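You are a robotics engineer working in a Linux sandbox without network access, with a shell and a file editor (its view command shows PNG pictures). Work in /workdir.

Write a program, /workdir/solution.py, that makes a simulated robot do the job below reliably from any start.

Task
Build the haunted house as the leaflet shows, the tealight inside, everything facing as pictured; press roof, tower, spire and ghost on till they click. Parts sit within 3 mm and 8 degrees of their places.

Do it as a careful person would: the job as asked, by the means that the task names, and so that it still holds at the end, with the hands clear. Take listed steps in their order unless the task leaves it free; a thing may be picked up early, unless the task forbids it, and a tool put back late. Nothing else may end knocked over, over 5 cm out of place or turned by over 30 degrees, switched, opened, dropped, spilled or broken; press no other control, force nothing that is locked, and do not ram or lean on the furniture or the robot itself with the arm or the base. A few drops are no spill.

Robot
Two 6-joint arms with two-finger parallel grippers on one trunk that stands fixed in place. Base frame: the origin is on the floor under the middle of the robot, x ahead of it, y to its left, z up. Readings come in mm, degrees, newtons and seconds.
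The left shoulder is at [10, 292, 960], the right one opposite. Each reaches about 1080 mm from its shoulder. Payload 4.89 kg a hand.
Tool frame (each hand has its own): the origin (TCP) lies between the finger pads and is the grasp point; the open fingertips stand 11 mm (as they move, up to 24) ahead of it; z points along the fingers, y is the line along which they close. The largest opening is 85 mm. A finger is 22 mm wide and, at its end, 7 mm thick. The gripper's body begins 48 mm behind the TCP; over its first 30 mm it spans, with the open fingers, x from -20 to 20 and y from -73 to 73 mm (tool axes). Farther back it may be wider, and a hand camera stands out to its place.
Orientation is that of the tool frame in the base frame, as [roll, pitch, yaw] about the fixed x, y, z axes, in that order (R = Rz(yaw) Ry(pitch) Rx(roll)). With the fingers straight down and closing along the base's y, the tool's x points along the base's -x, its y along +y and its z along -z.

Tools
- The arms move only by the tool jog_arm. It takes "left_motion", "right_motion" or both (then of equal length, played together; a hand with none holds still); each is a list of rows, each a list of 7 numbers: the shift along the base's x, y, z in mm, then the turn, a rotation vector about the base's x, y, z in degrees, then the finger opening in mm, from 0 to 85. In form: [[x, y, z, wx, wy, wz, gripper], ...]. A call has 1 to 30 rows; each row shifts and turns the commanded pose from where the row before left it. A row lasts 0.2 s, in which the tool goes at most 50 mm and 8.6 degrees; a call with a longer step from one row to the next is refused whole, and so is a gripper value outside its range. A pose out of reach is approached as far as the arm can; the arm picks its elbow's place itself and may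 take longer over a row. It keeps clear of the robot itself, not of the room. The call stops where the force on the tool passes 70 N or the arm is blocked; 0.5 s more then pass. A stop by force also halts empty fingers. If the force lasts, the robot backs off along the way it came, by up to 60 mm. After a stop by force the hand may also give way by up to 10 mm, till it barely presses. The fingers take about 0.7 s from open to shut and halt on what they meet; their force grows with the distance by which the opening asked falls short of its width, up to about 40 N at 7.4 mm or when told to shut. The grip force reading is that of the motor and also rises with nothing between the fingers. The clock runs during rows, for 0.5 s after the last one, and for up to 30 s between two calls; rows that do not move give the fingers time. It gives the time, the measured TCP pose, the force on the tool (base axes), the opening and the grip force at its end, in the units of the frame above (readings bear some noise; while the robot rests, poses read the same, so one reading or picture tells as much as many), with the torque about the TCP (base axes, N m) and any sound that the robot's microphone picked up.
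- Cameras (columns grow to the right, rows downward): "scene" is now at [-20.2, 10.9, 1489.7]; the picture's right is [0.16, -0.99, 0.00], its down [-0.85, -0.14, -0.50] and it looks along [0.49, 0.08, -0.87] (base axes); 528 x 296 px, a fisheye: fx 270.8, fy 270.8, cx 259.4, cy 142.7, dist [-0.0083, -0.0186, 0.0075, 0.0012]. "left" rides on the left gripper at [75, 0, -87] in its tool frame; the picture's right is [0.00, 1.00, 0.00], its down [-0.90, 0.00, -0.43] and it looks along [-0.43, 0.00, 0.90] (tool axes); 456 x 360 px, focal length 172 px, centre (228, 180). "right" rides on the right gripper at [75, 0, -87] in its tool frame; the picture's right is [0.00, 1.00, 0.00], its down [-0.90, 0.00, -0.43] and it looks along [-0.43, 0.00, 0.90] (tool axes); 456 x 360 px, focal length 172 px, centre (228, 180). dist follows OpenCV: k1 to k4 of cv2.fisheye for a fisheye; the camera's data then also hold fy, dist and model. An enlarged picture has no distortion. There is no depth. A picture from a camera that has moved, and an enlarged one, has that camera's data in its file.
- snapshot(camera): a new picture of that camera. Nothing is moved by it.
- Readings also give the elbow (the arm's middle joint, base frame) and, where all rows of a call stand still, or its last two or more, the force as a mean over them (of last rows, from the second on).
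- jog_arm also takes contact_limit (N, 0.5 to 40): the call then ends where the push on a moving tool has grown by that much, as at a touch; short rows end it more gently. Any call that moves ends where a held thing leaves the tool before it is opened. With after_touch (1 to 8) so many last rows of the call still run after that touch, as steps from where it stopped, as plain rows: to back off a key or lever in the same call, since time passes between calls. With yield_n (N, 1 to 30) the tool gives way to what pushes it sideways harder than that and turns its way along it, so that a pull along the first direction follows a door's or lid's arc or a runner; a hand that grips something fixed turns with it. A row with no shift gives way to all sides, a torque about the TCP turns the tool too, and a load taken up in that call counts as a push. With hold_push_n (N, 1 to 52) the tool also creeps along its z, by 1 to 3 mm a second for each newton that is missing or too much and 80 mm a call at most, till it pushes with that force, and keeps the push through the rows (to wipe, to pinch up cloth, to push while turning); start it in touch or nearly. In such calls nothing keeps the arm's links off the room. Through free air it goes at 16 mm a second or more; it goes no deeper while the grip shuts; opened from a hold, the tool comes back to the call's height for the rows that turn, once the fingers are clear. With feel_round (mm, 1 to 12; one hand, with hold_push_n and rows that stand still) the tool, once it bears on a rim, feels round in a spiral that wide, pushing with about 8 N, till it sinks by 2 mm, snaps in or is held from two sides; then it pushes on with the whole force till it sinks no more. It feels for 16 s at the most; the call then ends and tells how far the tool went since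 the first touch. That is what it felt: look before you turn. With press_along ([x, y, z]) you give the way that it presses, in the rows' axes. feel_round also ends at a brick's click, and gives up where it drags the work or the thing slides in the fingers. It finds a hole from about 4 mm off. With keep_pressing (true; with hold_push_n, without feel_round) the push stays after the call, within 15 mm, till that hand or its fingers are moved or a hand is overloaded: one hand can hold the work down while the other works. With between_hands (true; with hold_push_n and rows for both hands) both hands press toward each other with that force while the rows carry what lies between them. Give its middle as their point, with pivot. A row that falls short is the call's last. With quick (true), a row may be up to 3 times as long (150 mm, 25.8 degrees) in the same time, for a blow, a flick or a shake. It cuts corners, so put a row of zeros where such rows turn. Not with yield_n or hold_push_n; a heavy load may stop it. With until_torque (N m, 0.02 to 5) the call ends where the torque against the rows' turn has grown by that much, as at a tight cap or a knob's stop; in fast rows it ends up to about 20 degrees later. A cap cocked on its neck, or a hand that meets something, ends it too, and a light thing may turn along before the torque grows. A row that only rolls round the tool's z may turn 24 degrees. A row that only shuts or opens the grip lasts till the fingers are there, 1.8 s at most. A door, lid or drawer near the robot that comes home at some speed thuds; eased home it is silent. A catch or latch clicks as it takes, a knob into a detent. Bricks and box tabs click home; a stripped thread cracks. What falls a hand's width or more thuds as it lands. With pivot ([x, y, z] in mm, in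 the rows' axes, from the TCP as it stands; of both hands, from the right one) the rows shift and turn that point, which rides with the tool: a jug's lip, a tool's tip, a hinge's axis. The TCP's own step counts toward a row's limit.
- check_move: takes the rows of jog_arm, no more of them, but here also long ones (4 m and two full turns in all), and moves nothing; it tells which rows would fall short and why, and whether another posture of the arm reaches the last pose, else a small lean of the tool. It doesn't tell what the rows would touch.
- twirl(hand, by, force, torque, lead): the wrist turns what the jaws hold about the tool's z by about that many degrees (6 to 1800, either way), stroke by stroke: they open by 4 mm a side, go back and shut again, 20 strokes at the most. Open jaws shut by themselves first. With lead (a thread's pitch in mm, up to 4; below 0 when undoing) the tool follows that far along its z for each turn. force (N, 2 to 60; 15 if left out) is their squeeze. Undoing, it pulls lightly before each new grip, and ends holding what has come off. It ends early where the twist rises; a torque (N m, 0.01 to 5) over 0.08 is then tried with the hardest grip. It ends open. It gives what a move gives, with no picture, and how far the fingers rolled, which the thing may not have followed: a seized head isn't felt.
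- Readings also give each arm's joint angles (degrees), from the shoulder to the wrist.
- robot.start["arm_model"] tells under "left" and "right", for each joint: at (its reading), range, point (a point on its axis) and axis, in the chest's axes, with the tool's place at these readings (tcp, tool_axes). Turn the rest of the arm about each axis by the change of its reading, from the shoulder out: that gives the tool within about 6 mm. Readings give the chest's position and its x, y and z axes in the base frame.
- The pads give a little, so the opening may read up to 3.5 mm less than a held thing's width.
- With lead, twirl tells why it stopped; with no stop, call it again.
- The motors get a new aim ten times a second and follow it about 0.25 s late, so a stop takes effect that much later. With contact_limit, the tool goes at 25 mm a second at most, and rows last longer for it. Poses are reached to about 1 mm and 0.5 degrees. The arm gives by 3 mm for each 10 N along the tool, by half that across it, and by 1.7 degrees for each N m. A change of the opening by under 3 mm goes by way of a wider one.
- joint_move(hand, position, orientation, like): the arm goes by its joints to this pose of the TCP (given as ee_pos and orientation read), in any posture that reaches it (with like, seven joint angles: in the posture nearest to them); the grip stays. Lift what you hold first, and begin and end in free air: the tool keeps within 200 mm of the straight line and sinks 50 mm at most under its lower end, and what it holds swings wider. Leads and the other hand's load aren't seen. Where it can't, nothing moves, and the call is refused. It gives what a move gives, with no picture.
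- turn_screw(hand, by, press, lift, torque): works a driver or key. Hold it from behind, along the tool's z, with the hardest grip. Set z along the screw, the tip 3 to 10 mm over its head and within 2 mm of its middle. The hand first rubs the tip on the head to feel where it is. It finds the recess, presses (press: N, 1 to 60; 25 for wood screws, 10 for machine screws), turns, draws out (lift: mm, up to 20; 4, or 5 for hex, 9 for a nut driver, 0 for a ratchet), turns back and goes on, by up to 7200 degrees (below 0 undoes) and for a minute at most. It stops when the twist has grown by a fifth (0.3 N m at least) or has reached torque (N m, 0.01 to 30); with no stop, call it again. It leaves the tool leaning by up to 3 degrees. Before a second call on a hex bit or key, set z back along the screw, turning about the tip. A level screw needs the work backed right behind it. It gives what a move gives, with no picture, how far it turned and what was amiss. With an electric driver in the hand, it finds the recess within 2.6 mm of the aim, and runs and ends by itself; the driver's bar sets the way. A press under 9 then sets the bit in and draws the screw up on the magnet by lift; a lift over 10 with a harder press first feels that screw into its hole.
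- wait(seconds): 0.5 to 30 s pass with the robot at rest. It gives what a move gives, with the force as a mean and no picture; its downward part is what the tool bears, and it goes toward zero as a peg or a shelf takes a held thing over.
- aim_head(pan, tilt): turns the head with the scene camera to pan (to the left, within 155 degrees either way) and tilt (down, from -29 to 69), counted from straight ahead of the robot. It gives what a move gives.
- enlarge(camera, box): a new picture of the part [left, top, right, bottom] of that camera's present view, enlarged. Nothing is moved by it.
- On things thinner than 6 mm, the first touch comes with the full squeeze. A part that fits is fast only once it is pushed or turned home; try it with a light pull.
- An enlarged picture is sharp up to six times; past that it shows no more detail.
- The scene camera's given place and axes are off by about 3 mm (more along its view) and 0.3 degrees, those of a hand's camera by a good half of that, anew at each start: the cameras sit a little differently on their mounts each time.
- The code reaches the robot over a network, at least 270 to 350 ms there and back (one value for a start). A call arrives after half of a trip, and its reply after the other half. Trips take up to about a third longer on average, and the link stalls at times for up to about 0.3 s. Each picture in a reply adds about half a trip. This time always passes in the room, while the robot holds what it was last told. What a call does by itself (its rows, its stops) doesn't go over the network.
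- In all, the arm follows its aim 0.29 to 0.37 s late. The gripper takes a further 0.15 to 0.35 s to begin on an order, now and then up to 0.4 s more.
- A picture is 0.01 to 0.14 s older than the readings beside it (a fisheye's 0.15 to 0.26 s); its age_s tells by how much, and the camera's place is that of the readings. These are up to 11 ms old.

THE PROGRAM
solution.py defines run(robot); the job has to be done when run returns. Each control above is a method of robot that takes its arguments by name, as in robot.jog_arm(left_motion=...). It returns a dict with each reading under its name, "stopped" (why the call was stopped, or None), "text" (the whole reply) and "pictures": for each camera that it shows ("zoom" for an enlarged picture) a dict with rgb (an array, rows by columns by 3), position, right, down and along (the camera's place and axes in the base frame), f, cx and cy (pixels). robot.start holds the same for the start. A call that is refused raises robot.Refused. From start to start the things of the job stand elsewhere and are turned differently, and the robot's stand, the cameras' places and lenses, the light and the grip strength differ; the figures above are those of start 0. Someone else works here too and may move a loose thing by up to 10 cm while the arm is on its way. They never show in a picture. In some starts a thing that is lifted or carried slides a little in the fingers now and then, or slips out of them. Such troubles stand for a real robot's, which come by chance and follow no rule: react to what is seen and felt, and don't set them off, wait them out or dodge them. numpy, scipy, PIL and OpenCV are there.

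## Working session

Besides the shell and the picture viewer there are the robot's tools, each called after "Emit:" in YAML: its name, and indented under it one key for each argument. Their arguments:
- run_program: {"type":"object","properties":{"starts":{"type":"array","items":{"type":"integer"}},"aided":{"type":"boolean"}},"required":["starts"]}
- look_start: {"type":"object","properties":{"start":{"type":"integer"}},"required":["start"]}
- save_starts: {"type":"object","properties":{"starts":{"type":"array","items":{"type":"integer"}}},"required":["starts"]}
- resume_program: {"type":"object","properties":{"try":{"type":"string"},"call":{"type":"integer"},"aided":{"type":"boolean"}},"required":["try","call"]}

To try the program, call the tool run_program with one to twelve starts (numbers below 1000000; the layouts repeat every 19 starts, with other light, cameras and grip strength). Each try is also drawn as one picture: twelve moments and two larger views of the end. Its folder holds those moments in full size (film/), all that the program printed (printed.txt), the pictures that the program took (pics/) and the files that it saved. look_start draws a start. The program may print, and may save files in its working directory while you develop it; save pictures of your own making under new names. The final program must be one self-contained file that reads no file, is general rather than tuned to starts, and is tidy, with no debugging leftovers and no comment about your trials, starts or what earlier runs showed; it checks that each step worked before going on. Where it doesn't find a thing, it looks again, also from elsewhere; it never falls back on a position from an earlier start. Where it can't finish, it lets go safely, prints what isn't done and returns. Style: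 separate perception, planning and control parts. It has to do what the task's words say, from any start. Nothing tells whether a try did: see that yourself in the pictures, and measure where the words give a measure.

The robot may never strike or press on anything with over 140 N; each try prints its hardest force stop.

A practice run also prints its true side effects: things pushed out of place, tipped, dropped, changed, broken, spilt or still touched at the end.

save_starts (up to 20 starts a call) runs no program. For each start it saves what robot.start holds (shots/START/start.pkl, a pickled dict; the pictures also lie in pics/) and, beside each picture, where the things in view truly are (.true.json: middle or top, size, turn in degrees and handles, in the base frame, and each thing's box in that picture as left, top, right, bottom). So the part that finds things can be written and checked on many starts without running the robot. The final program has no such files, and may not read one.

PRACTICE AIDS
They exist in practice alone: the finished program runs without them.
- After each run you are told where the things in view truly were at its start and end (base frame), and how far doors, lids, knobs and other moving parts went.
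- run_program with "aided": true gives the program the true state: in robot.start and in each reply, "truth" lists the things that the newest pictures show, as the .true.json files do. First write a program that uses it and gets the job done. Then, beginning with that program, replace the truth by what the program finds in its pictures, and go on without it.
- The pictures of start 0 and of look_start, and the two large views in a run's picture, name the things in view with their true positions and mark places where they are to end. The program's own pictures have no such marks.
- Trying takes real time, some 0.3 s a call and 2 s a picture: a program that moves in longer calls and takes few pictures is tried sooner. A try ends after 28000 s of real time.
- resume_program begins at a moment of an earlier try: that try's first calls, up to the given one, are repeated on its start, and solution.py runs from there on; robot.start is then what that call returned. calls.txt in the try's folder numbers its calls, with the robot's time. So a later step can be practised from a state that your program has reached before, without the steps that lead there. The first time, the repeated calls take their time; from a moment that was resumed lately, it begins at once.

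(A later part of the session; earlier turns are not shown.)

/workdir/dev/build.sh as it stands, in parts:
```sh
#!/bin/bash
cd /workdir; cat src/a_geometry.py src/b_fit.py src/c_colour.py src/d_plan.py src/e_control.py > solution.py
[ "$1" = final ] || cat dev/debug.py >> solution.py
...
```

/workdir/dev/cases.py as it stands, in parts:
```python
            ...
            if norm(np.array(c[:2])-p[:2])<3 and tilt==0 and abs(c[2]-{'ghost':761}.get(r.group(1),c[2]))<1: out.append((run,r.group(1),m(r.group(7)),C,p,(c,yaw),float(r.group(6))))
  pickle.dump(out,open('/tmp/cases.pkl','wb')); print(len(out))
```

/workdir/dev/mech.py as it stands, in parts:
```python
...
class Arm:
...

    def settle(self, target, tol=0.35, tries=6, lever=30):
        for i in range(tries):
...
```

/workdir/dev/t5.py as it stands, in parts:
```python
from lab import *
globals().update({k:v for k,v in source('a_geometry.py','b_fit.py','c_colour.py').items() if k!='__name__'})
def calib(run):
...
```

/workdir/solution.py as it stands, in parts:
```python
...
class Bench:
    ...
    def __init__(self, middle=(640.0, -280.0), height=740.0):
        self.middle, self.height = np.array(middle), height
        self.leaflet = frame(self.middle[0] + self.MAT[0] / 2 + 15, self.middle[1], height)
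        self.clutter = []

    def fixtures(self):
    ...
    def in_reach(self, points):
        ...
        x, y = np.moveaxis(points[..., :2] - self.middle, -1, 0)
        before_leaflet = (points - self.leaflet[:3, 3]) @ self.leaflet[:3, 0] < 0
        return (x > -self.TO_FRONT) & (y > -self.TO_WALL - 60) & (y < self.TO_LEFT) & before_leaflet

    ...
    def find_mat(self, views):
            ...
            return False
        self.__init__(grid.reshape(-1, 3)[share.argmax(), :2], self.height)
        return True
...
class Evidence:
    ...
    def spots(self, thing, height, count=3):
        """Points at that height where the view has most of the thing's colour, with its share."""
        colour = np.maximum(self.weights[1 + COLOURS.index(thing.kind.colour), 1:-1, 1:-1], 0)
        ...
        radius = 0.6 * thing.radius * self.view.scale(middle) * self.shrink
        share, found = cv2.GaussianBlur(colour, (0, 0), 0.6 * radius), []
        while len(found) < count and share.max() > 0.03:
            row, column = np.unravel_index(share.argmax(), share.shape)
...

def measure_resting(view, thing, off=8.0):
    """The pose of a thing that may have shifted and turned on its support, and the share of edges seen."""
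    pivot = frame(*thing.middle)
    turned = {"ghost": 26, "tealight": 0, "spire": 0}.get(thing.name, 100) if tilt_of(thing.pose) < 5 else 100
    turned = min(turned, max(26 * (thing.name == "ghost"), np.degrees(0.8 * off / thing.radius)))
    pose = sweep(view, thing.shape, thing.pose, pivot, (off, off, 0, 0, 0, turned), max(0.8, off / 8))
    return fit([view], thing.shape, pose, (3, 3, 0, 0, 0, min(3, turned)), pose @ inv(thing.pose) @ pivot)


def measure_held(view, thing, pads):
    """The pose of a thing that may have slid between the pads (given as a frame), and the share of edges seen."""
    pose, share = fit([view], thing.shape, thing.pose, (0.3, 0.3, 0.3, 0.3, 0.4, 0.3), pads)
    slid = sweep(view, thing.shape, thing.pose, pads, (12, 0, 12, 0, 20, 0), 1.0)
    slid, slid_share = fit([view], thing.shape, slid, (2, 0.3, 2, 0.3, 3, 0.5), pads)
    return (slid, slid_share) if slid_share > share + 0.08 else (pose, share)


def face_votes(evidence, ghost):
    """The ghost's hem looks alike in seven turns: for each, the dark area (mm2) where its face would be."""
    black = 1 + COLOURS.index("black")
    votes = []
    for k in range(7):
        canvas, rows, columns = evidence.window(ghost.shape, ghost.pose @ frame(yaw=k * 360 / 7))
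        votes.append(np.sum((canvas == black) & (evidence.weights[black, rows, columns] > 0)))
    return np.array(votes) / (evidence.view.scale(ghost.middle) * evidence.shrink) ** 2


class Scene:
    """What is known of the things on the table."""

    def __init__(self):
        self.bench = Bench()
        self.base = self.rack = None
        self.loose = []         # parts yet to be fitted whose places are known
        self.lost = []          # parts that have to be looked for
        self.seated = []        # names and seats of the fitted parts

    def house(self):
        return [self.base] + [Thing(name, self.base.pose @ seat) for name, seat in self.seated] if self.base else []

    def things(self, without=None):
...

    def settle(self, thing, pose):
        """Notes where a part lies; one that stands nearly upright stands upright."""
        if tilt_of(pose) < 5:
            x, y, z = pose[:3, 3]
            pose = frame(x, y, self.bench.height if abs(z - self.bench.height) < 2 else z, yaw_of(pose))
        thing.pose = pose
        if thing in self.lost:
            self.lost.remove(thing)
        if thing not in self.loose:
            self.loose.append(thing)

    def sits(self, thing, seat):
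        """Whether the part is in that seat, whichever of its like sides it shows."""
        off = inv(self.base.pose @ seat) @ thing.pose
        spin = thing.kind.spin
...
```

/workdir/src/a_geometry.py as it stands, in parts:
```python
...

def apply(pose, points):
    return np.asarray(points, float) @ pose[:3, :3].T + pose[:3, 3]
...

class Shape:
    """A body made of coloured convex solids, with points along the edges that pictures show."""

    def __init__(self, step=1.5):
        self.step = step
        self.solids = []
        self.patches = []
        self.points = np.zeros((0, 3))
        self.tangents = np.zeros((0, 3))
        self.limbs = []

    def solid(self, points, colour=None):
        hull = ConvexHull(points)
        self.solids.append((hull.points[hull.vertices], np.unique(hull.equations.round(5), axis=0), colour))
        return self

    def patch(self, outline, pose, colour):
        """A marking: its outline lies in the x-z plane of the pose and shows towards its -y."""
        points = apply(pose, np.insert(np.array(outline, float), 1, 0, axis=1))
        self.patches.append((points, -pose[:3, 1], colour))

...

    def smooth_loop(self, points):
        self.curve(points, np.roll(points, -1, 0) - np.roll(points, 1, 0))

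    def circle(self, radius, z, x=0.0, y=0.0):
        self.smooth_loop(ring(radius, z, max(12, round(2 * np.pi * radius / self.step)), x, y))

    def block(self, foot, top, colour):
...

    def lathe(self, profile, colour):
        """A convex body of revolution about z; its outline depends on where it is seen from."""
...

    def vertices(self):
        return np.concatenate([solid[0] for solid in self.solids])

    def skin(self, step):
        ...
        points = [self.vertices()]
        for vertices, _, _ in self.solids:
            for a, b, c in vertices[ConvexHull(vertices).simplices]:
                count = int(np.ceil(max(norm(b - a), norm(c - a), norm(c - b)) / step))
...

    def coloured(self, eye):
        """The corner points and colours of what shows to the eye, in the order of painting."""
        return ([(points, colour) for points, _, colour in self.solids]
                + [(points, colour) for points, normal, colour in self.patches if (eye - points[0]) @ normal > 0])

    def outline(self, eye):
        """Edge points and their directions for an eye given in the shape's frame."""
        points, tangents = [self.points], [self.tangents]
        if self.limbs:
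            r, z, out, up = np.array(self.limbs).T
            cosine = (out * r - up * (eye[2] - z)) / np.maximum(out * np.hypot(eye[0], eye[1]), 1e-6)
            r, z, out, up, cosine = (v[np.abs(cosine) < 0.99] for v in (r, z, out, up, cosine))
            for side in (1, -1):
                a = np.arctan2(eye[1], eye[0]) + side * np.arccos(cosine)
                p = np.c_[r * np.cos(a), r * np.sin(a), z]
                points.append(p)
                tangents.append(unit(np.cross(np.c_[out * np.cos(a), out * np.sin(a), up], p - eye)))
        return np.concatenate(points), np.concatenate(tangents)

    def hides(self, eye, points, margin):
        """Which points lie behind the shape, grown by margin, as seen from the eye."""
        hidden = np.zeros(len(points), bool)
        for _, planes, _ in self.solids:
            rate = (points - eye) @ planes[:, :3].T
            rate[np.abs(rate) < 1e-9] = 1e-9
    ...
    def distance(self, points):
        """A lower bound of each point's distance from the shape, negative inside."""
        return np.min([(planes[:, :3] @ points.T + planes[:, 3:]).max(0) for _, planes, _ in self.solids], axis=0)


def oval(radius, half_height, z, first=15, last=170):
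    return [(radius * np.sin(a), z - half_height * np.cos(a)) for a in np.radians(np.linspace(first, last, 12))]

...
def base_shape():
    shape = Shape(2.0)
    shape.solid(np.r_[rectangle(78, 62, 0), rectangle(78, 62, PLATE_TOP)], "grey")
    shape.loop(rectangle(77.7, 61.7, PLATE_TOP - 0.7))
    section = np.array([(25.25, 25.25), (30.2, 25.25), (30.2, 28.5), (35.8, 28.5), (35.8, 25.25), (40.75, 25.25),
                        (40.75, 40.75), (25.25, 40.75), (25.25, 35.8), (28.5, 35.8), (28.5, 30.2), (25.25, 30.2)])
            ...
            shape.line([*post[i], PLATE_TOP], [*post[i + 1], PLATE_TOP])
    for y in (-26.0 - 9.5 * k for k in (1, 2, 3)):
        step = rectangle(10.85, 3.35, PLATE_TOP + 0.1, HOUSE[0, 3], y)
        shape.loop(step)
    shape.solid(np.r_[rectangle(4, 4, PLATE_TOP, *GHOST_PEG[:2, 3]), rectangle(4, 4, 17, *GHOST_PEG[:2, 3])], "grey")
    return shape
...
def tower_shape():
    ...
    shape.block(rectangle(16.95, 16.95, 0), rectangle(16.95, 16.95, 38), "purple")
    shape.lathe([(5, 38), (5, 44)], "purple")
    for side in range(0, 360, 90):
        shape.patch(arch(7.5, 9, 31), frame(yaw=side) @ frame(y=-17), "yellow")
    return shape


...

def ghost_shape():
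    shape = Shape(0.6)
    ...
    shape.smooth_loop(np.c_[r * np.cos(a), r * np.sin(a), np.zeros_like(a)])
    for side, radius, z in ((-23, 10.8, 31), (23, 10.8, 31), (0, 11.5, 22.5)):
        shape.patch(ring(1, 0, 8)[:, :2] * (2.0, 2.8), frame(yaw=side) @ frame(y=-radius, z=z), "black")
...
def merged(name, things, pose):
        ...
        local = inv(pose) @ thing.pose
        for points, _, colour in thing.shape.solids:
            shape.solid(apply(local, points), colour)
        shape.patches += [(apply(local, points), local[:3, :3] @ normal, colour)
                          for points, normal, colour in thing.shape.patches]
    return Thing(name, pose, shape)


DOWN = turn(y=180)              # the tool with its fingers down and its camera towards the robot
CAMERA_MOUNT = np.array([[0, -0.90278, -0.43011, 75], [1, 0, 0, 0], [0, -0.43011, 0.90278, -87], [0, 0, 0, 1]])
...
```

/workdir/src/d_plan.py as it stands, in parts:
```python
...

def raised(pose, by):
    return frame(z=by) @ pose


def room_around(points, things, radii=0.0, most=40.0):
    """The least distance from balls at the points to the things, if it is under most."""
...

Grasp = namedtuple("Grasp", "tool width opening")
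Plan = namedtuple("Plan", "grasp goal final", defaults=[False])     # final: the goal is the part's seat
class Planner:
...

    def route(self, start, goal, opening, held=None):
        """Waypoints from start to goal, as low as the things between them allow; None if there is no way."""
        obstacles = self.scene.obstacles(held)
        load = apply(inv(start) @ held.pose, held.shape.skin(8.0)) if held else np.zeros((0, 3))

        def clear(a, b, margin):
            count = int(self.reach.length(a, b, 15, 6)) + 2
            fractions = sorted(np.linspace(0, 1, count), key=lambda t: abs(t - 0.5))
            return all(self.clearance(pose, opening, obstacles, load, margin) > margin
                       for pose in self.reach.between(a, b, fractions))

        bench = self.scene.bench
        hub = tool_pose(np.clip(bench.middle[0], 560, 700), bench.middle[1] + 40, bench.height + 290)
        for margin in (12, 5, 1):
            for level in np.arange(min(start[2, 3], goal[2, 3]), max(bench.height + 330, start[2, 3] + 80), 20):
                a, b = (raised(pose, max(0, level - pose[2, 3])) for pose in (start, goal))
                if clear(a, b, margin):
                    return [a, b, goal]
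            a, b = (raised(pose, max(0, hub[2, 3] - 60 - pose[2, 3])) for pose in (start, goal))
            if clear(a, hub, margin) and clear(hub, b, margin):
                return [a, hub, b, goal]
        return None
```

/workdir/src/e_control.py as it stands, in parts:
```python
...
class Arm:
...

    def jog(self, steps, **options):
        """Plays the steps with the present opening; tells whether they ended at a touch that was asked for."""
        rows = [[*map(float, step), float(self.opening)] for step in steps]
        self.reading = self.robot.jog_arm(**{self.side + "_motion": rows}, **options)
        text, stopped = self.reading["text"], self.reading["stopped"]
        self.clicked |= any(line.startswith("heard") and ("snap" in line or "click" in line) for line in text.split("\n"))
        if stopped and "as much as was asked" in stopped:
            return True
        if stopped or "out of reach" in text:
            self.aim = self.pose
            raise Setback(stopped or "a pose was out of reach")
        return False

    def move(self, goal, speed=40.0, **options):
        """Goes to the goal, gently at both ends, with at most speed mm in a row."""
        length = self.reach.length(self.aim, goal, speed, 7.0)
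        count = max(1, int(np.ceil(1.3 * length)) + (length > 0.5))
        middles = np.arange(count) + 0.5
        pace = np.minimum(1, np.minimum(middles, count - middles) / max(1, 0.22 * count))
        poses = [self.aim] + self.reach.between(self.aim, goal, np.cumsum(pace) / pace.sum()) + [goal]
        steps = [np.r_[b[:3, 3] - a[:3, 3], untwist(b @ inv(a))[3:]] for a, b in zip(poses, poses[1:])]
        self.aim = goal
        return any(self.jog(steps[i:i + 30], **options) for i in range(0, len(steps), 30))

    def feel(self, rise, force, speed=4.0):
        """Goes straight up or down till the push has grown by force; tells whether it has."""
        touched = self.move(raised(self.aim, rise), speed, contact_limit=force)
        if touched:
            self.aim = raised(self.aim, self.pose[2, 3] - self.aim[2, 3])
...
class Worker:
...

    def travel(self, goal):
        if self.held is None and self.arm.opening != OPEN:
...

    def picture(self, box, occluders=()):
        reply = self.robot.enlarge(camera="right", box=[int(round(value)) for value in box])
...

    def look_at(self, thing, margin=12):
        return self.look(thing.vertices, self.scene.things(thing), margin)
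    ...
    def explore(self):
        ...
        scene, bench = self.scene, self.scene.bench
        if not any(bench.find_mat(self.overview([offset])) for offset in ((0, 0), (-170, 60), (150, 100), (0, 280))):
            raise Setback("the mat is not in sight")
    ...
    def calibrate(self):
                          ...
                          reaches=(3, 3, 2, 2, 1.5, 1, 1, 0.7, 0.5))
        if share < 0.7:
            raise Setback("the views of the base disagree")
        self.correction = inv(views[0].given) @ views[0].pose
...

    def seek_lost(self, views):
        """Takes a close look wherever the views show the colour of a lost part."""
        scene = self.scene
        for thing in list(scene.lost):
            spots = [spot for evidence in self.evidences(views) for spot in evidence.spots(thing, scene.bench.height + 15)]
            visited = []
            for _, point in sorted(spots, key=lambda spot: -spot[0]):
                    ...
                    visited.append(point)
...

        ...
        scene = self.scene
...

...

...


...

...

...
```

```bash
cd /workdir/dev && cat > t7.py <<'E'
from t5 import *
cases=[c for c in pickle.load(open('/tmp/cases.pkl','rb')) if c[1]=='ghost']
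ims=[]
cs=sorted(cases,key=lambda c:c[-1])
for run,name,f,C,p,(c,yaw),share in cs[:24:4]+cs[-36::6]:
    v=View(load(f),C); th=Thing('ghost',frame(p[0],p[1],p[2],yaw))
    pose,s=fit([v],th.shape,th.pose,(1,1,0,0,0,2))
    pts,n=v.edge_points(th.shape,pose); px=v.pixels(pts); sc=v.scale(th.middle); mis,cl=v.nearest_edges(px,n,max(2,0.4*sc))
    k=7.5/sc; c0=v.pixels(th.middle); M=np.array([[-k,0,170+k*c0[0]],[0,-k,170+k*c0[1]]])
    im=cv2.warpAffine(v.rgb,M,(340,340),flags=cv2.INTER_CUBIC); g=np.percentile(im,[1,99]); im=np.clip((im-g[0])/(g[1]-g[0])*255,0,255).astype(np.uint8)
    for u,m,q in list(zip(px@M[:,:2].T+M[:,2],mis,cl))[::2]: cv2.circle(im,tuple(int(x*8) for x in u),8,(0,200,0) if q>0.25 and abs(m)<0.7*max(2,0.4*sc) else (255,0,0) if q<=0.25 else (0,0,255),-1,cv2.LINE_AA,3)
    cv2.putText(im,f'{s:.2f}',(2,14),0,0.5,(0,255,255)); ims.append(im)
tile(ims,4)
E
python3 t7.py
```

```text
(no output)
```

View /workdir/pics/m.png

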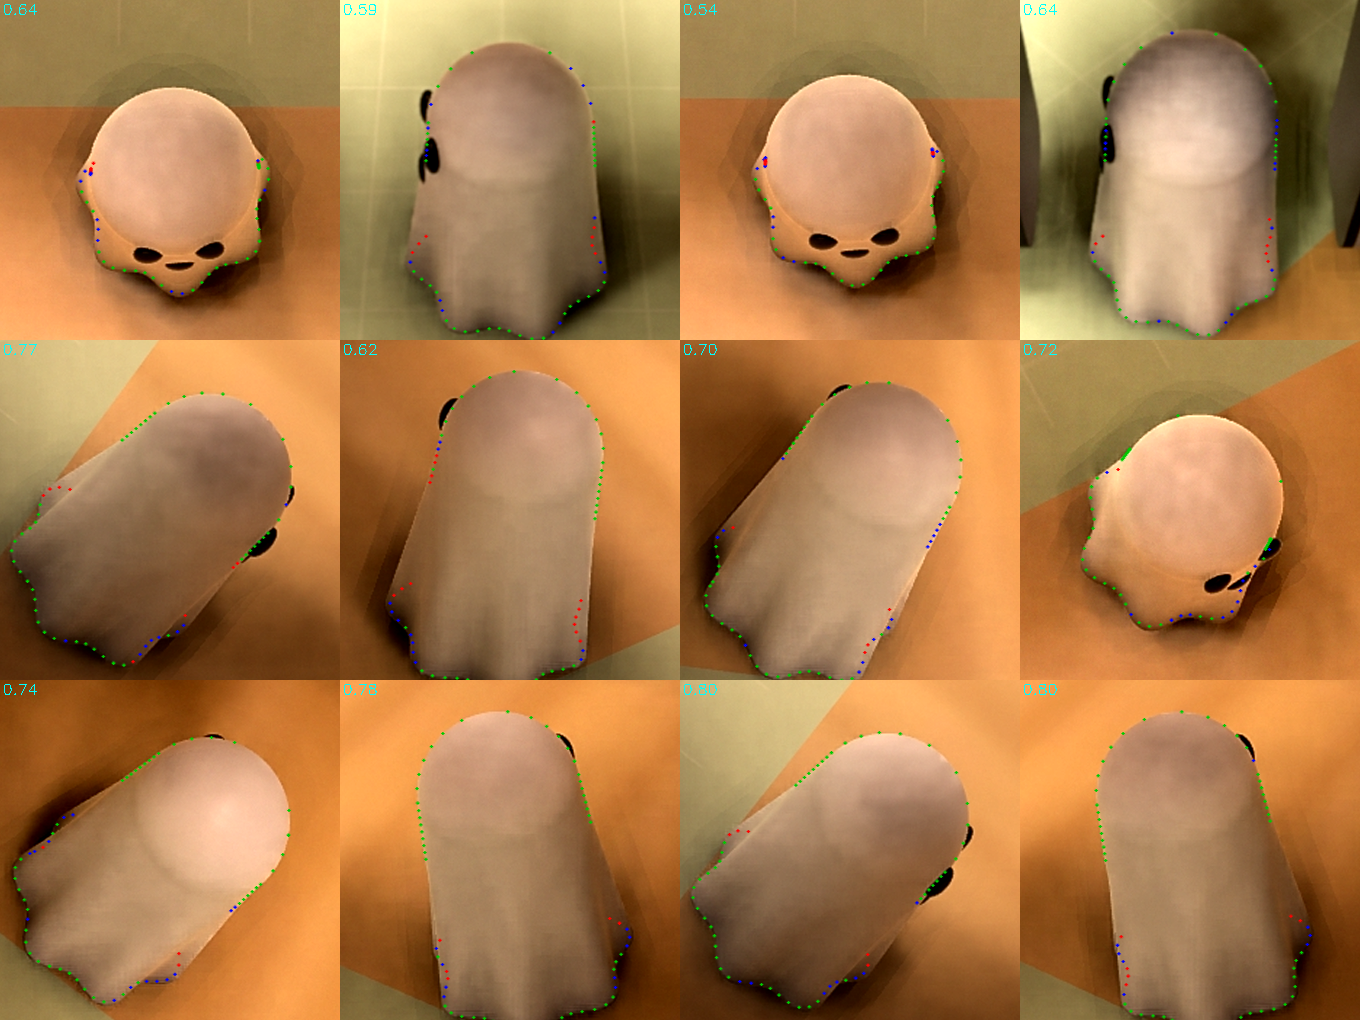

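```bash
cd /workdir && python3 dev/mont.py 3 180 1 runs/016_start6/ov028* runs/016_start6/ov029* runs/016_start6/ov030* runs/016_start6/ov032* runs/016_start5/ov029* runs/016_start5/ov030*
```

```text
(no output)
```

View /workdir/pics/m.png

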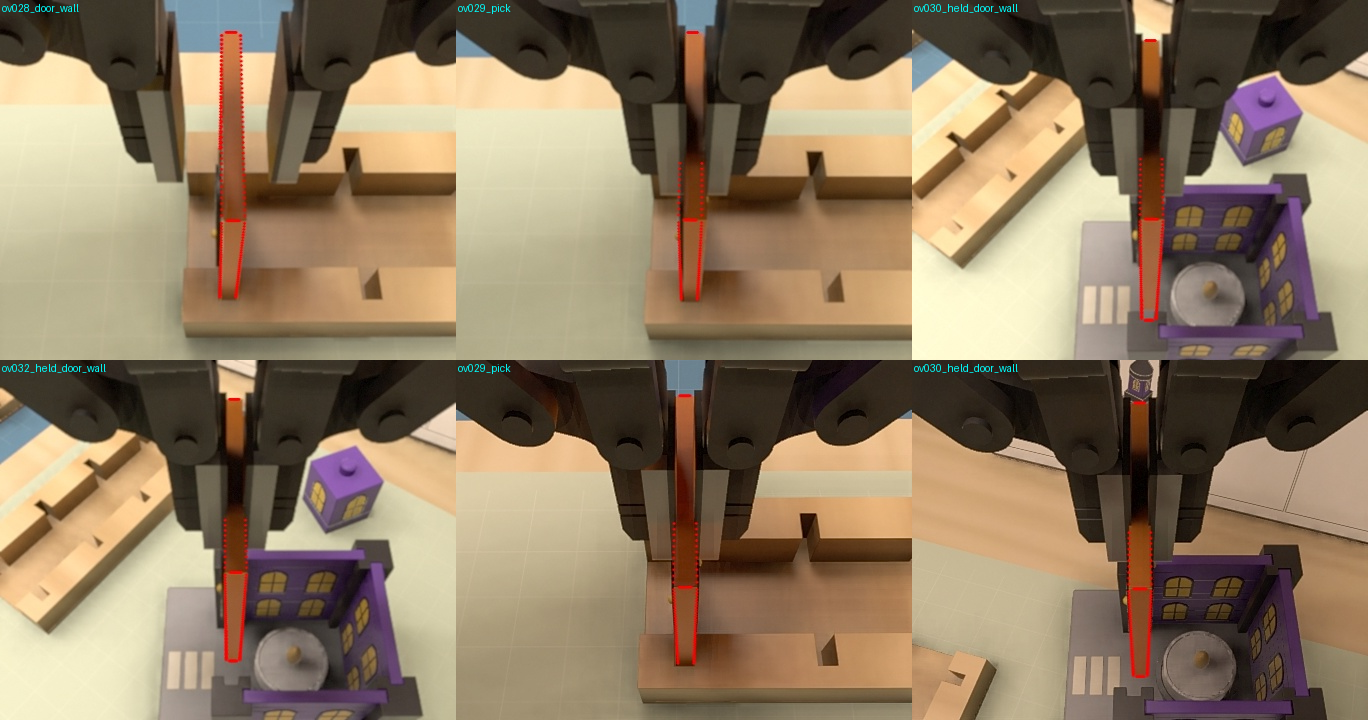

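```bash
cd /workdir && python3 - <<'E'
p='src/a_geometry.py'; s=open(p).read()
def rep(a,b,n=1):
    global s
    assert s.count(a)>=1,a
    s=s.replace(a,b)
rep('''class Shape:
    """A body made''','''Solid = namedtuple("Solid", "points planes colour patches")


class Shape:
    """A body made''')
rep('''        self.solids = []
        self.patches = []
''','''        self.solids = []
''')
rep("        self.limbs = []\n","        self.surfaces = []\n")
rep('''    def solid(self, points, colour=None):
        hull = ConvexHull(points)
        self.solids.append((hull.points[hull.vertices], np.unique(hull.equations.round(5), axis=0), colour))
        return self
''','''    def solid(self, points, colour=None, patches=()):
        hull = ConvexHull(points)
        planes = np.unique(hull.equations.round(5), axis=0)
        self.solids.append(Solid(hull.points[hull.vertices], planes, colour, list(patches)))
        return self
''')
rep('''        """A marking: its outline lies in the x-z plane of the pose and shows towards its -y."""''',
'''        """A marking on the last solid: its outline lies in the x-z plane of the pose and shows towards its -y."""''')
rep("        self.patches.append((points, -pose[:3, 1], colour))","        self.solids[-1].patches.append((points, -pose[:3, 1], colour))")
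rep('''    def smooth_loop(self, points):
        self.curve(points, np.roll(points, -1, 0) - np.roll(points, 1, 0))

    def circle(self, radius, z, x=0.0, y=0.0):
        self.smooth_loop(ring(radius, z, max(12, round(2 * np.pi * radius / self.step)), x, y))
''','''    def circle(self, radius, z):
        points = ring(radius, z, round(2 * np.pi * radius / self.step))
        self.curve(points, np.cross([0, 0, 1], points))
''')
a=s.index("    def lathe(self"); b=s.index("    def vertices(self):\n        return np.concatenate")
s=s[:a]+'''    def surface(self, rings):
        """A smooth surface through closed rings of points; its outline depends on where it is seen from."""
        normals = unit(np.cross(np.roll(rings, -1, 1) - np.roll(rings, 1, 1), np.gradient(rings, axis=0)))
        self.surfaces.append(np.dstack([rings, normals]))

    def lathe(self, profile, colour):
        """A convex body of revolution about z."""
        self.solid(np.concatenate([ring(r, z) for r, z in profile]), colour)
        radii, heights = np.array(profile, float).T
        way = np.r_[0, np.cumsum(np.hypot(np.diff(radii), np.diff(heights)))]
        count = max(16, round(2 * np.pi * radii.max() / self.step))
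        self.surface(np.array([ring(np.interp(at, way, radii), np.interp(at, way, heights), count)
                               for at in np.linspace(0, way[-1], round(way[-1] / self.step) + 2)]))

'''+s[b:]
rep("[solid[0] for solid in self.solids]","[solid.points for solid in self.solids]")
rep("        for vertices, _, _ in self.solids:\n            for a, b, c in vertices[ConvexHull(vertices).simplices]:","        for solid in self.solids:\n            for a, b, c in solid.points[ConvexHull(solid.points).simplices]:")
a=s.index("    def coloured(self"); b=s.index("    def hides(self")
s=s[:a]+'''    def coloured(self, eye):
        """The corner points and colours of what shows to the eye, the low and the far first."""
        solids = self.solids if len(self.solids) < 5 else sorted(
            self.solids, key=lambda solid: (round(solid.points[:, 2].min()), -norm(solid.points.mean(0) - eye)))
        for solid in solids:
            yield solid.points, solid.colour
            yield from ((points, colour) for points, normal, colour in solid.patches if (eye - points[0]) @ normal > 0)

    def outline(self, eye):
        """Edge points and their directions for an eye given in the shape's frame."""
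        points, tangents = [self.points], [self.tangents]
        for surface in self.surfaces:
            facing = np.dstack([surface, ((surface[..., :3] - eye) * surface[..., 3:]).sum(-1)])
            for a, b in ((facing, np.roll(facing, 1, 1)), (facing[1:], facing[:-1])):
                turning = a[..., 6] * b[..., 6] < 0
                a, b = a[turning], b[turning]
                rim = a + (b - a) * a[:, 6:] / (a[:, 6:] - b[:, 6:])
                points.append(rim[:, :3])
                tangents.append(unit(np.cross(rim[:, 3:6], rim[:, :3] - eye)))
        return np.concatenate(points), np.concatenate(tangents)

'''+s[b:]
rep("        for _, planes, _ in self.solids:\n            rate","        for _, planes, _, _ in self.solids:\n            rate")
rep("np.min([(planes[:, :3] @ points.T + planes[:, 3:]).max(0) for _, planes, _ in self.solids], axis=0)","np.min([(planes[:, :3] @ points.T + planes[:, 3:]).max(0) for _, planes, _, _ in self.solids], axis=0)")
rep('''    shape.solid(np.r_[rectangle(78, 62, 0), rectangle(78, 62, PLATE_TOP)], "grey")
    shape.loop(rectangle(77.7, 61.7, PLATE_TOP - 0.7))
''','''    rims = [rectangle(78, 62, z) for z in (1.8, 8.6)]
    shape.solid(np.concatenate(rims + [rectangle(76.5, 60.5, z) for z in (0, PLATE_TOP)]), "grey")
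    for rim in rims:
        shape.loop(rim)
    for y in (-26.0 - 9.5 * k for k in (1, 2, 3)):
        step = rectangle(10.85, 3.35, PLATE_TOP + 0.1, HOUSE[0, 3], y)
        shape.loop(step)
        shape.patch(step[:, :2], frame(z=PLATE_TOP) @ turn(x=-90), "white")
''')
rep('''    for y in (-26.0 - 9.5 * k for k in (1, 2, 3)):
        step = rectangle(10.85, 3.35, PLATE_TOP + 0.1, HOUSE[0, 3], y)
        shape.loop(step)
    shape.solid(np.r_[rectangle(4, 4''','''    shape.solid(np.r_[rectangle(4, 4''')
rep('''    shape.lathe([(5, 38), (5, 44)], "purple")
    for side in range(0, 360, 90):
        shape.patch(arch(7.5, 9, 31), frame(yaw=side) @ frame(y=-17), "yellow")
''','''    for side in range(0, 360, 90):
        shape.patch(arch(7.5, 9, 31), frame(yaw=side) @ frame(y=-17), "yellow")
    shape.lathe([(5, 38), (5, 44)], "purple")
''')
a=s.index("def ghost_shape"); b=s.index("    for side, radius, z in ((-23")
s=s[:a]+'''GHOST_FIT = [13.3, 1.1, 1.5, 10.5, 31, 10.2]


def ghost_shape():
    shape = Shape(1.0)
    R, A, P, H, Z, V = GHOST_FIT
    folds = np.sin(7 * np.linspace(0, 2 * np.pi, 84, endpoint=False))
    skirt = [(H + (R - H) * (1 - z / Z) + A * (1 - z / Z) ** P * folds, z) for z in np.r_[0, 0.1, np.arange(1, Z - 0.5)]]
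    profile = [(skirt[0][0] - inwards, 0) for inwards in (0.2, 0.1)] + skirt + oval(H, V, Z, 90, 176, 17)
    shape.surface(np.array([ring(radius, z, len(folds)) for radius, z in profile]))
    shape.solid(np.concatenate([ring(r, z) for r, z in [(R - A, 0)] + oval(H, V, Z, 90, 170, 6)]), "white")
'''+s[b:]
rep('''def oval(radius, half_height, z, first=15, last=170):
    return [(radius * np.sin(a), z - half_height * np.cos(a)) for a in np.radians(np.linspace(first, last, 12))]''',
'''def oval(radius, half_height, z, first=15, last=170, count=10):
    return [(radius * np.sin(a), z - half_height * np.cos(a)) for a in np.radians(np.linspace(first, last, count))]''')
rep('''        for points, _, colour in thing.shape.solids:
            shape.solid(apply(local, points), colour)
        shape.patches += [(apply(local, points), local[:3, :3] @ normal, colour)
                          for points, normal, colour in thing.shape.patches]
''','''        for solid in thing.shape.solids:
            patches = [(apply(local, points), local[:3, :3] @ normal, colour) for points, normal, colour in solid.patches]
            shape.solid(apply(local, solid.points), solid.colour, patches)
''')
open(p,'w').write(s)
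E
cd dev; cat > t8.py <<'E'
from lab import *
import t5
G=source('a_geometry.py','b_fit.py','c_colour.py'); globals().update({k:v for k,v in G.items() if k!='__name__'})
cases=[c for c in pickle.load(open('/tmp/cases.pkl','rb')) if c[1]=='ghost'][::2]
V=[(View(load(f),C),frame(p[0],p[1],p[2],yaw)) for run,name,f,C,p,(c,yaw),share in cases]
def ev(par):
    G['GHOST_FIT'][:]=par; sh=ghost_shape(); o=[]
    for v,P in V:
        pose,s=fit([v],sh,P,(1,1,0,0,0,2))
        pts,n=v.edge_points(sh,pose); sc=v.scale(P[:3,3]); mis,cl=v.nearest_edges(v.pixels(pts),n,max(2,0.5*sc))
        o.append((s,np.mean(np.exp(-(mis/sc/0.25)**2)*(cl>0.25))))
    return np.array(o)
par=list(GHOST_FIT); o=ev(par); best=o[:,1].mean(); print(np.percentile(o[:,0],[0,10,50]),best)
for it in range(3):
  for i,d in enumerate([0.15,0.12,0.4,0.12,0.3,0.25]):
    for sg in (1,-1):
        q=list(par); q[i]+=sg*d; o=ev(q)
        if o[:,1].mean()>best: par,best=q,o[:,1].mean(); print(np.round(par,2),np.percentile(o[:,0],[0,10,50]).round(2),round(best,3)); break
E
python3 t8.py
```

```text
[0.46327684 0.61565657 0.71466132] 0.5453220442177865
[13.45  1.1   1.5  10.5  31.   10.2 ] [0.45 0.72 0.75] 0.601
[13.45  1.22  1.5  10.5  31.   10.2 ] [0.45 0.7  0.75] 0.61
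[13.45  1.22  1.1  10.5  31.   10.2 ] [0.5  0.71 0.77] 0.618
[13.45  1.22  1.1  10.5  30.7  10.2 ] [0.5  0.68 0.76] 0.618
[13.45  1.22  1.1  10.5  30.7  10.45] [0.51 0.67 0.76] 0.62
[13.6   1.22  1.1  10.5  30.7  10.45] [0.47 0.76 0.84] 0.672
[13.6   1.1   1.1  10.5  30.7  10.45] [0.49 0.76 0.82] 0.674
[13.6  1.1  1.1 10.5 30.7 10.2] [0.49 0.73 0.83] 0.682
[13.75  1.1   1.1  10.5  30.7  10.2 ] [0.47 0.77 0.87] 0.717
[13.75  1.1   1.5  10.5  30.7  10.2 ] [0.46 0.8  0.88] 0.731
[13.75  1.1   1.5  10.5  30.7   9.95] [0.46 0.79 0.88] 0.732
```

```bash
cd /workdir/dev && sed -i 's/^par=list(GHOST_FIT)/par=[13.9,1.1,1.5,10.5,30.8,10.1]/; s/range(3):/range(4):/; s/\[0.15,0.12,0.4,0.12,0.3,0.25\]/[0.1,0.08,0.4,0.08,0.3,0.2]/' t8.py && python3 t8.py
```

```text
[0.45876289 0.76750915 0.85475456] 0.7060826949664262
[13.8  1.1  1.5 10.5 30.8 10.1] [0.46 0.79 0.87] 0.728
[13.8   1.18  1.5  10.5  30.8  10.1 ] [0.44 0.77 0.87] 0.732
[13.8   1.18  1.9  10.5  30.8  10.1 ] [0.47 0.78 0.87] 0.733
[13.8   1.18  1.9  10.5  30.5  10.1 ] [0.48 0.79 0.89] 0.736
[13.8   1.18  1.9  10.5  30.5  10.3 ] [0.47 0.79 0.89] 0.741
[13.8   1.18  1.9  10.58 30.5  10.3 ] [0.47 0.78 0.87] 0.742
```

```bash
cd /workdir && python3 - <<'E'
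def edit(p):
    global s,path
    path=p; s=open(p).read()
def rep(a,b):
    global s
    assert s.count(a)==1,(s.count(a),a)
    s=s.replace(a,b)
def span(a,b,new):
    global s
    i=s.index(a); j=s.index(b,i) if b else len(s)
    s=s[:i]+new+s[j:]
def save(): open(path,'w').write(s)
edit('src/a_geometry.py')
span("GHOST_FIT = [","    for side, radius, z in ((-23",'''def ghost_shape():
    shape, head = Shape(), oval(10.5, 10.3, 30.5, 90, 176, 17)
    folds = np.sin(7 * np.linspace(0, 2 * np.pi, 84, endpoint=False))
    skirt = [(10.5 + 3.3 * low + 1.2 * low ** 2 * folds, 30.5 * (1 - low)) for low in np.arange(1, 0.02, -1 / 30)]
    hem = [(skirt[0][0] + out, z) for out, z in ((-0.2, 0), (-0.1, 0), (0, 0), (0, 0.1))]
    shape.surface(np.array([ring(radius, z, len(folds)) for radius, z in hem + skirt[1:] + head]))
    shape.solid(np.concatenate([ring(radius, z) for radius, z in [(12.6, 0)] + head[::3]]), "white")
''')
save()

edit('src/c_colour.py')
rep('''        before_leaflet = (points - self.leaflet[:3, 3]) @ self.leaflet[:3, 0] < 0
''','''        before_leaflet = (points - self.leaflet[:3, 3]) @ self.leaflet[:3, 0] < np.where(y > 270, -70, 0)
''')
rep('''        self.middle, self.height = np.array(middle), height
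        self.leaflet = frame(self.middle[0] + self.MAT[0] / 2 + 15, self.middle[1], height)
        self.clutter = []
''','''        self.height, self.clutter = height, []
        self.place(middle)

    def place(self, middle):
        self.middle = np.array(middle)
        self.leaflet = frame(self.middle[0] + self.MAT[0] / 2 + 15, self.middle[1], self.height)
''')
rep("self.__init__(grid.reshape(-1, 3)[share.argmax(), :2], self.height)","self.place(grid.reshape(-1, 3)[share.argmax(), :2])")
rep('''        """Points at that height where the view has most of the thing's colour, with its share."""''',
'''        """Points at that height where the view has a blot of the thing's colour and size, with its strength."""''')
rep('''        share, found = cv2.GaussianBlur(colour, (0, 0), 0.6 * radius), []
''','''        share, found = cv2.GaussianBlur(colour, (0, 0), 0.6 * radius) - cv2.GaussianBlur(colour, (0, 0), 2 * radius), []
''')
span("def measure_resting(","def face_votes",'''def measure_resting(view, thing, off=8.0):
    """The pose of a thing that may have shifted and turned on its support, and the share of edges seen."""
    pivot = frame(*thing.middle)
    turned = min(26.0, np.degrees(off / norm((thing.vertices - thing.middle)[:, :2], axis=1).max()))
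    if thing.kind.spin <= 15 and tilt_of(thing.pose) < 5:
        turned = 0.0
    pose = sweep(view, thing.shape, thing.pose, pivot, (off, off, 0, 0, 0, turned), max(0.8, off / 8))
    return fit([view], thing.shape, pose, (3, 3, 0, 0, 0, min(3, turned)), pose @ inv(thing.pose) @ pivot)


def measure_held(view, thing, pads):
    """The pose of a thing that may have slid between the pads (given as a frame), and the share of edges seen.

    The simplest reading wins unless another is clearly better: no slide, then a fall, then any slide.
    """
    firm, fall = (0.3, 0.6, 0.3, 0.3, 0.4, 0.7), frame(z=-7) @ thing.pose
    fallen = sweep(view, thing.shape, fall, frame(*pads[:3, 3]), (0, 0, 9, 0, 0, 0), 0.5)
    slid = sweep(view, thing.shape, thing.pose, pads, (12, 0, 12, 0, 20, 0), 1.0)
    readings = [fit([view], thing.shape, pose, spread, pads) for pose, spread in
                ((thing.pose, firm), (fallen, (0.4, 0.6, 1, 0.3, 0.7, 0.7)), (slid, (2, 0.6, 2, 0.3, 3, 0.7)))]
    return readings[np.argmax([share - doubt for (_, share), doubt in zip(readings, (0, 0.05, 0.17))])]


def measure_anywhere(views, thing, resting):
    """Refines a rough pose from several views; a resting thing stays upright at its height."""
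    pose, reaches = thing.pose, (2.5, 2, 1.5, 1, 0.7, 0.6)
    if not resting:
        if thing.name == "ghost":
            pose = sweep(views[0], thing.shape, pose, pose, (2, 2, 0, 0, 0, 26), 1.0)
        pose, share = fit(views, thing.shape, pose, (3, 3, 3, 6, 6, 6), frame(*thing.middle), reaches=reaches)
        if tilt_of(pose) > 7:
            return pose, share
        slanted = pose, share
        pose = frame(*apply(pose, thing.centre), yaw_of(pose)) @ frame(*-thing.centre)
    pose = measure_resting(views[0], thing.at(pose), 3)[0]
    pose, share = fit(views, thing.shape, pose, (3, 3, 0 if resting else 2, 0, 0, 5), reaches=reaches)
    return slanted if not resting and slanted[1] > share + 0.1 else (pose, share)


''')
span("    def settle(self","    def sits",'''    def settle(self, thing, pose):
        """Notes where a part lies."""
        thing.pose = pose
        if thing in self.lost:
            self.lost.remove(thing)
        if thing not in self.loose:
            self.loose.append(thing)

    def has_room_for(self, thing):
        """Whether a part can be there without lying within the table or another thing."""
        points = np.r_[thing.vertices, thing.middle[None]]
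        return points[:, 2].min() > self.bench.height - 3 and room_around(points, self.things(thing)) > -4.5

''')
span("    def sits",None,'''    def offset(self, thing, seat):
        """How far the part is beside that seat and above it, and how far tilted or turned from it."""
        off, spin = inv(self.base.pose @ seat) @ thing.pose, thing.kind.spin
        return norm(off[:2, 3]), off[2, 3], max(tilt_of(off), abs(wrap(yaw_of(off), spin)) * (spin > 15))

    def sits(self, thing, seat):
        beside, above, turned = self.offset(thing, seat)
        return np.hypot(beside, above) < 2.5 and turned < 6
''')
save()

edit('src/d_plan.py')
i=s.index("def room_around"); j=s.index("Grasp = namedtuple"); ra=s[i:j]; s=s[:i]+s[j:]
rep('''def raised(pose, by):
    return frame(z=by) @ pose


''','')
span("    def route(self",None,'''    def route(self, start, goal, opening, held=None):
        """Waypoints from above start to above goal, as low as the things between them allow; None if there is no way."""
        obstacles = self.scene.obstacles(held)
        load = apply(inv(start) @ held.pose, held.shape.skin(8.0)) if held else np.zeros((0, 3))

        def room(pose, floor=1.0):
            return self.clearance(pose, opening, obstacles, load, floor)

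        def clear(a, b, margin):
            fractions = sorted(np.linspace(0, 1, int(self.reach.length(a, b, 15, 6)) + 2), key=lambda t: abs(t - 0.5))
            return all(room(pose, margin) > margin for pose in self.reach.between(a, b, fractions))

        bench = self.scene.bench
        hub = tool_pose(np.clip(bench.middle[0], 560, 700), bench.middle[1] + 40, bench.height + 290)
        for margin in (12, 5, 1):
            for level in np.arange(min(start[2, 3], goal[2, 3]), max(bench.height + 330, start[2, 3] + 80), 20):
                a, b = (raised(pose, max(0, level - pose[2, 3])) for pose in (start, goal))
                if clear(a, b, margin):
                    return [a, b]
            a, b = (raised(pose, max(0, hub[2, 3] - 60 - pose[2, 3])) for pose in (start, goal))
            if clear(a, hub, min(margin, room(a) - 1)) and clear(hub, b, margin):
                return [a, hub, b]
        return None
''')
save()
edit('src/a_geometry.py')
rep('''def apply(pose, points):''','''def raised(pose, by):
    return frame(z=by) @ pose


def apply(pose, points):''')
rep('''DOWN = turn(y=180) ''',ra+'''DOWN = turn(y=180) ''')
save()

edit('src/e_control.py')
span("    def jog(self","    def feel(self",'''    def jog(self, steps, **options):
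        """Plays the steps with the present opening; tells whether they ended at a touch that was asked for."""
        rows = [[*map(float, step), float(self.opening)] for step in steps]
        self.reading = self.robot.jog_arm(**{self.side + "_motion": rows}, **options)
        text, stopped = self.reading["text"], self.reading["stopped"]
        self.clicked |= bool(re.search("heard:.*(snap|click)", text))
        if stopped and "left the tool" not in stopped and ("as much as was asked" in stopped or "feel_round" in options):
            return True
        if stopped or "out of reach" in text:
            self.aim = self.pose
            raise Setback(stopped or "a pose was out of reach")
        return False

    def move(self, goal, speed=40.0, via=(), **options):
        """Goes to the goal, gently at both ends, with at most speed mm in a row."""
        waypoints = [self.aim, *via, goal]
        marks = np.cumsum([0] + [self.reach.length(a, b, speed, 7.0) for a, b in zip(waypoints, waypoints[1:])])
        count = max(1, int(np.ceil(1.3 * marks[-1])) + (marks[-1] > 0.5))
        middles = np.arange(count) + 0.5
        way = np.cumsum(np.minimum(1, np.minimum(middles, count - middles) / max(1, 0.22 * count)))
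        columns = [np.interp(way / way[-1] * marks[-1], marks, column)
                   for column in zip(*map(self.reach.split, waypoints))]
        poses = [self.aim] + [tool_pose(*values) for values in zip(*columns)] + [goal]
        steps = [np.r_[b[:3, 3] - a[:3, 3], untwist(b @ inv(a))[3:]] for a, b in zip(poses, poses[1:])]
        self.aim = goal
        return any(self.jog(steps[i:i + 30], **options) for i in range(0, len(steps), 30))

''')
span("    def travel(self","    def picture(",'''    def travel(self, goal, descend=True):
        """Goes up, across and, unless told not to, down to the goal."""
        arm = self.arm
        if self.held is None and arm.opening != OPEN:
            arm.grip(OPEN)
        route = self.planner.route(arm.aim, goal, arm.width if self.held else OPEN, self.held)
        if route is None:
            raise Setback("there is no clear way")
        for *via, waypoint in (route[:1], route[1:], [goal])[:3 if descend else 2]:
            if via or arm.reach.length(arm.aim, waypoint, 0.5, 0.2) > 1:
                arm.move(waypoint, 25 if self.held else 40, via)

''')
rep('''        if not any(bench.find_mat(self.overview([offset])) for offset in ((0, 0), (-170, 60), (150, 100), (0, 280))):''',
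'''        bench.find_mat([self.wide_view()])
        if not any(bench.find_mat(self.overview([offset])) for offset in ((0, 0), (-170, 60), (150, 100), (0, 280))):''')
rep('''    def look_at(self''','''    def wide_view(self):
        return self.picture([0, 0, *self.robot.start["pictures"]["right"]["rgb"].shape[1::-1]])

    def look_at(self''')
rep('''        if share < 0.7:
            raise Setback("the views of the base disagree")''','''        if share < 0.7 or min(fit([view], scene.base.shape, pose, (0,) * 6, reaches=[1])[1] for view in views) < 0.55:
            raise Setback("the views of the base disagree")''')
span("    def seek_lost(self","    def measure(self",'''    def seek_lost(self, views):
        """Takes a close look wherever the views show the colour of a lost part, first near its last place."""
        scene = self.scene
        for thing in list(scene.lost):
            evidences, visited = self.evidences(views), []
            spots = [(strength / (1 + norm(point - thing.middle) / 250), point) for evidence in evidences
                     for strength, point in evidence.spots(thing, scene.bench.height + 15)]
            for _, point in sorted(spots, key=lambda spot: -spot[0]):
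                if thing in scene.lost and len(visited) < 3 and all(norm(point - other) > 45 for other in visited):
                    visited.append(point)
                    self.examine(thing, point)

    def examine(self, thing, point):
        """Looks for the part near the point from three sides, and notes how it stands or lies."""
        scene = self.scene
        views = list(self.views_of(point, thing.radius + 45, 260, 24, 3))
        evidences = self.evidences(views, detail=36 / thing.radius)
        options = []
        for resting, (_, found) in ((True, find_standing(evidences, thing, scene.bench.height)),
                                    (False, find_lying(evidences, thing, point[2]))):
            if found is not thing:
                pose, share = measure_anywhere(views, found, resting)
                match = np.mean([evidence.match(thing.at(pose)) for evidence in evidences])
                if share > 0.45 and match > 0.1 and scene.has_room_for(thing.at(pose)):
                    options.append((share + match + 0.1 * resting, pose))
        if options:
            scene.settle(thing, max(options, key=lambda option: option[0])[1])

''')
rep("        if share < 0.5:\n            self.scene.lose(thing)","        if share < 0.45:\n            self.scene.lose(thing)")
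span("    def find_face(","class Builder",'''    def find_face(self, ghost):
        """Looks at the ghost from one side after another; tells whether its face has shown."""
        votes = np.zeros(7)
        for view in self.views_of(ghost.middle, 35, 170, 38, 6, ghost):
            before = ghost.pose
            self.measure(ghost, view, 8)
            lobes = round(yaw_of(inv(before) @ ghost.pose) / (360 / 7))
            votes = np.roll(votes, -lobes) + face_votes(self.evidences([view], ghost, 5.0)[0], ghost)
            if votes.max() > max(12, 2 * np.sort(votes)[-2]):
                ghost.pose = ghost.pose @ frame(yaw=votes.argmax() * 360 / 7)
                return True
        return False


''')
span("    def approach(self","    def pick(self",'''    def approach(self, thing, seat):
        """Plans from a close view of the part, and brings the open hand over it."""
        if thing.name == "ghost" and tilt_of(thing.pose) < 5:
            seat = seat if self.find_face(thing) else None
        else:
            seat = None if thing.name == "ghost" else seat
            if plan := self.planner.plan(thing, seat):
                self.travel(self.planner.hover(thing, plan.grasp))
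            for view in [self.look_at(thing, 20)] if plan else self.views_of(thing.middle, thing.radius + 15, 200, 20, 1):
                self.measure(thing, view, 8)
        plan = self.planner.plan(thing, seat)
        if plan is None:
            self.scene.lose(thing)
            raise Setback(f"the {thing.name} cannot be gripped where it lies")
        self.travel(self.planner.hover(thing, plan.grasp))
        return plan

''')
rep('''    def pick(self, thing, grasp):
        arm, self.grasp = self.arm, grasp
        arm.opening = grasp.opening
''','''    def take_hold(self, thing, grasp):
        """Goes down round the part, looks once more, and shuts the fingers."""
        arm, self.grasp = self.arm, grasp
        arm.opening, arm.clicked = grasp.opening, False
''')
rep('''        arm.move(raised(arm.aim, 6), 4)
        thing.pose = raised(thing.pose, 6)
''','')
span("    def measure_hold(self","    def release(self",'''    def held_pose(self):
        return self.arm.pose @ CAMERA_MOUNT @ self.correction @ self.sighting

    def measure_hold(self):
        """Looks how the part sits in the fingers now; gives its pose in the tool's frame."""
        arm, thing = self.arm, self.held
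        if not self.gripping():
            raise Setback(f"the {thing.name} has slipped out")
        thing.pose = self.held_pose()
        view = self.look_at(thing, 14)
        thing.pose = view.pose @ self.sighting
        thing.pose, _ = measure_held(view, thing, arm.pose @ frame(z=fingertip(arm.width) - 6))
        self.sighting = inv(view.pose) @ thing.pose
        return inv(arm.pose) @ thing.pose

    def measure_base(self):
        """Corrects the base's pose; tells whether it was where it had been."""
        base = self.scene.base
        for off in (4, 8):
            pose, share = measure_resting(self.look_at(base, 8), base, off)
            if share > 0.55:
                base.pose = pose
                return off == 4
            self.find_house([self.wide_view()])
        raise Setback("the base is not where it was")

    def carry(self, goal, height):
        """Takes the held part to a place at least that high over a goal."""
        arm = self.arm
        if self.held.pose[2, 3] > self.held_pose()[2, 3] - 3:
            arm.move(raised(arm.aim, 6), 4)
        self.held.pose = self.held_pose()
        self.travel(raised(goal, height) @ inv(self.held.pose) @ arm.pose, descend=False)
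        self.held.pose = self.held_pose()

''')
save()
E
```

```text
(no output)
```

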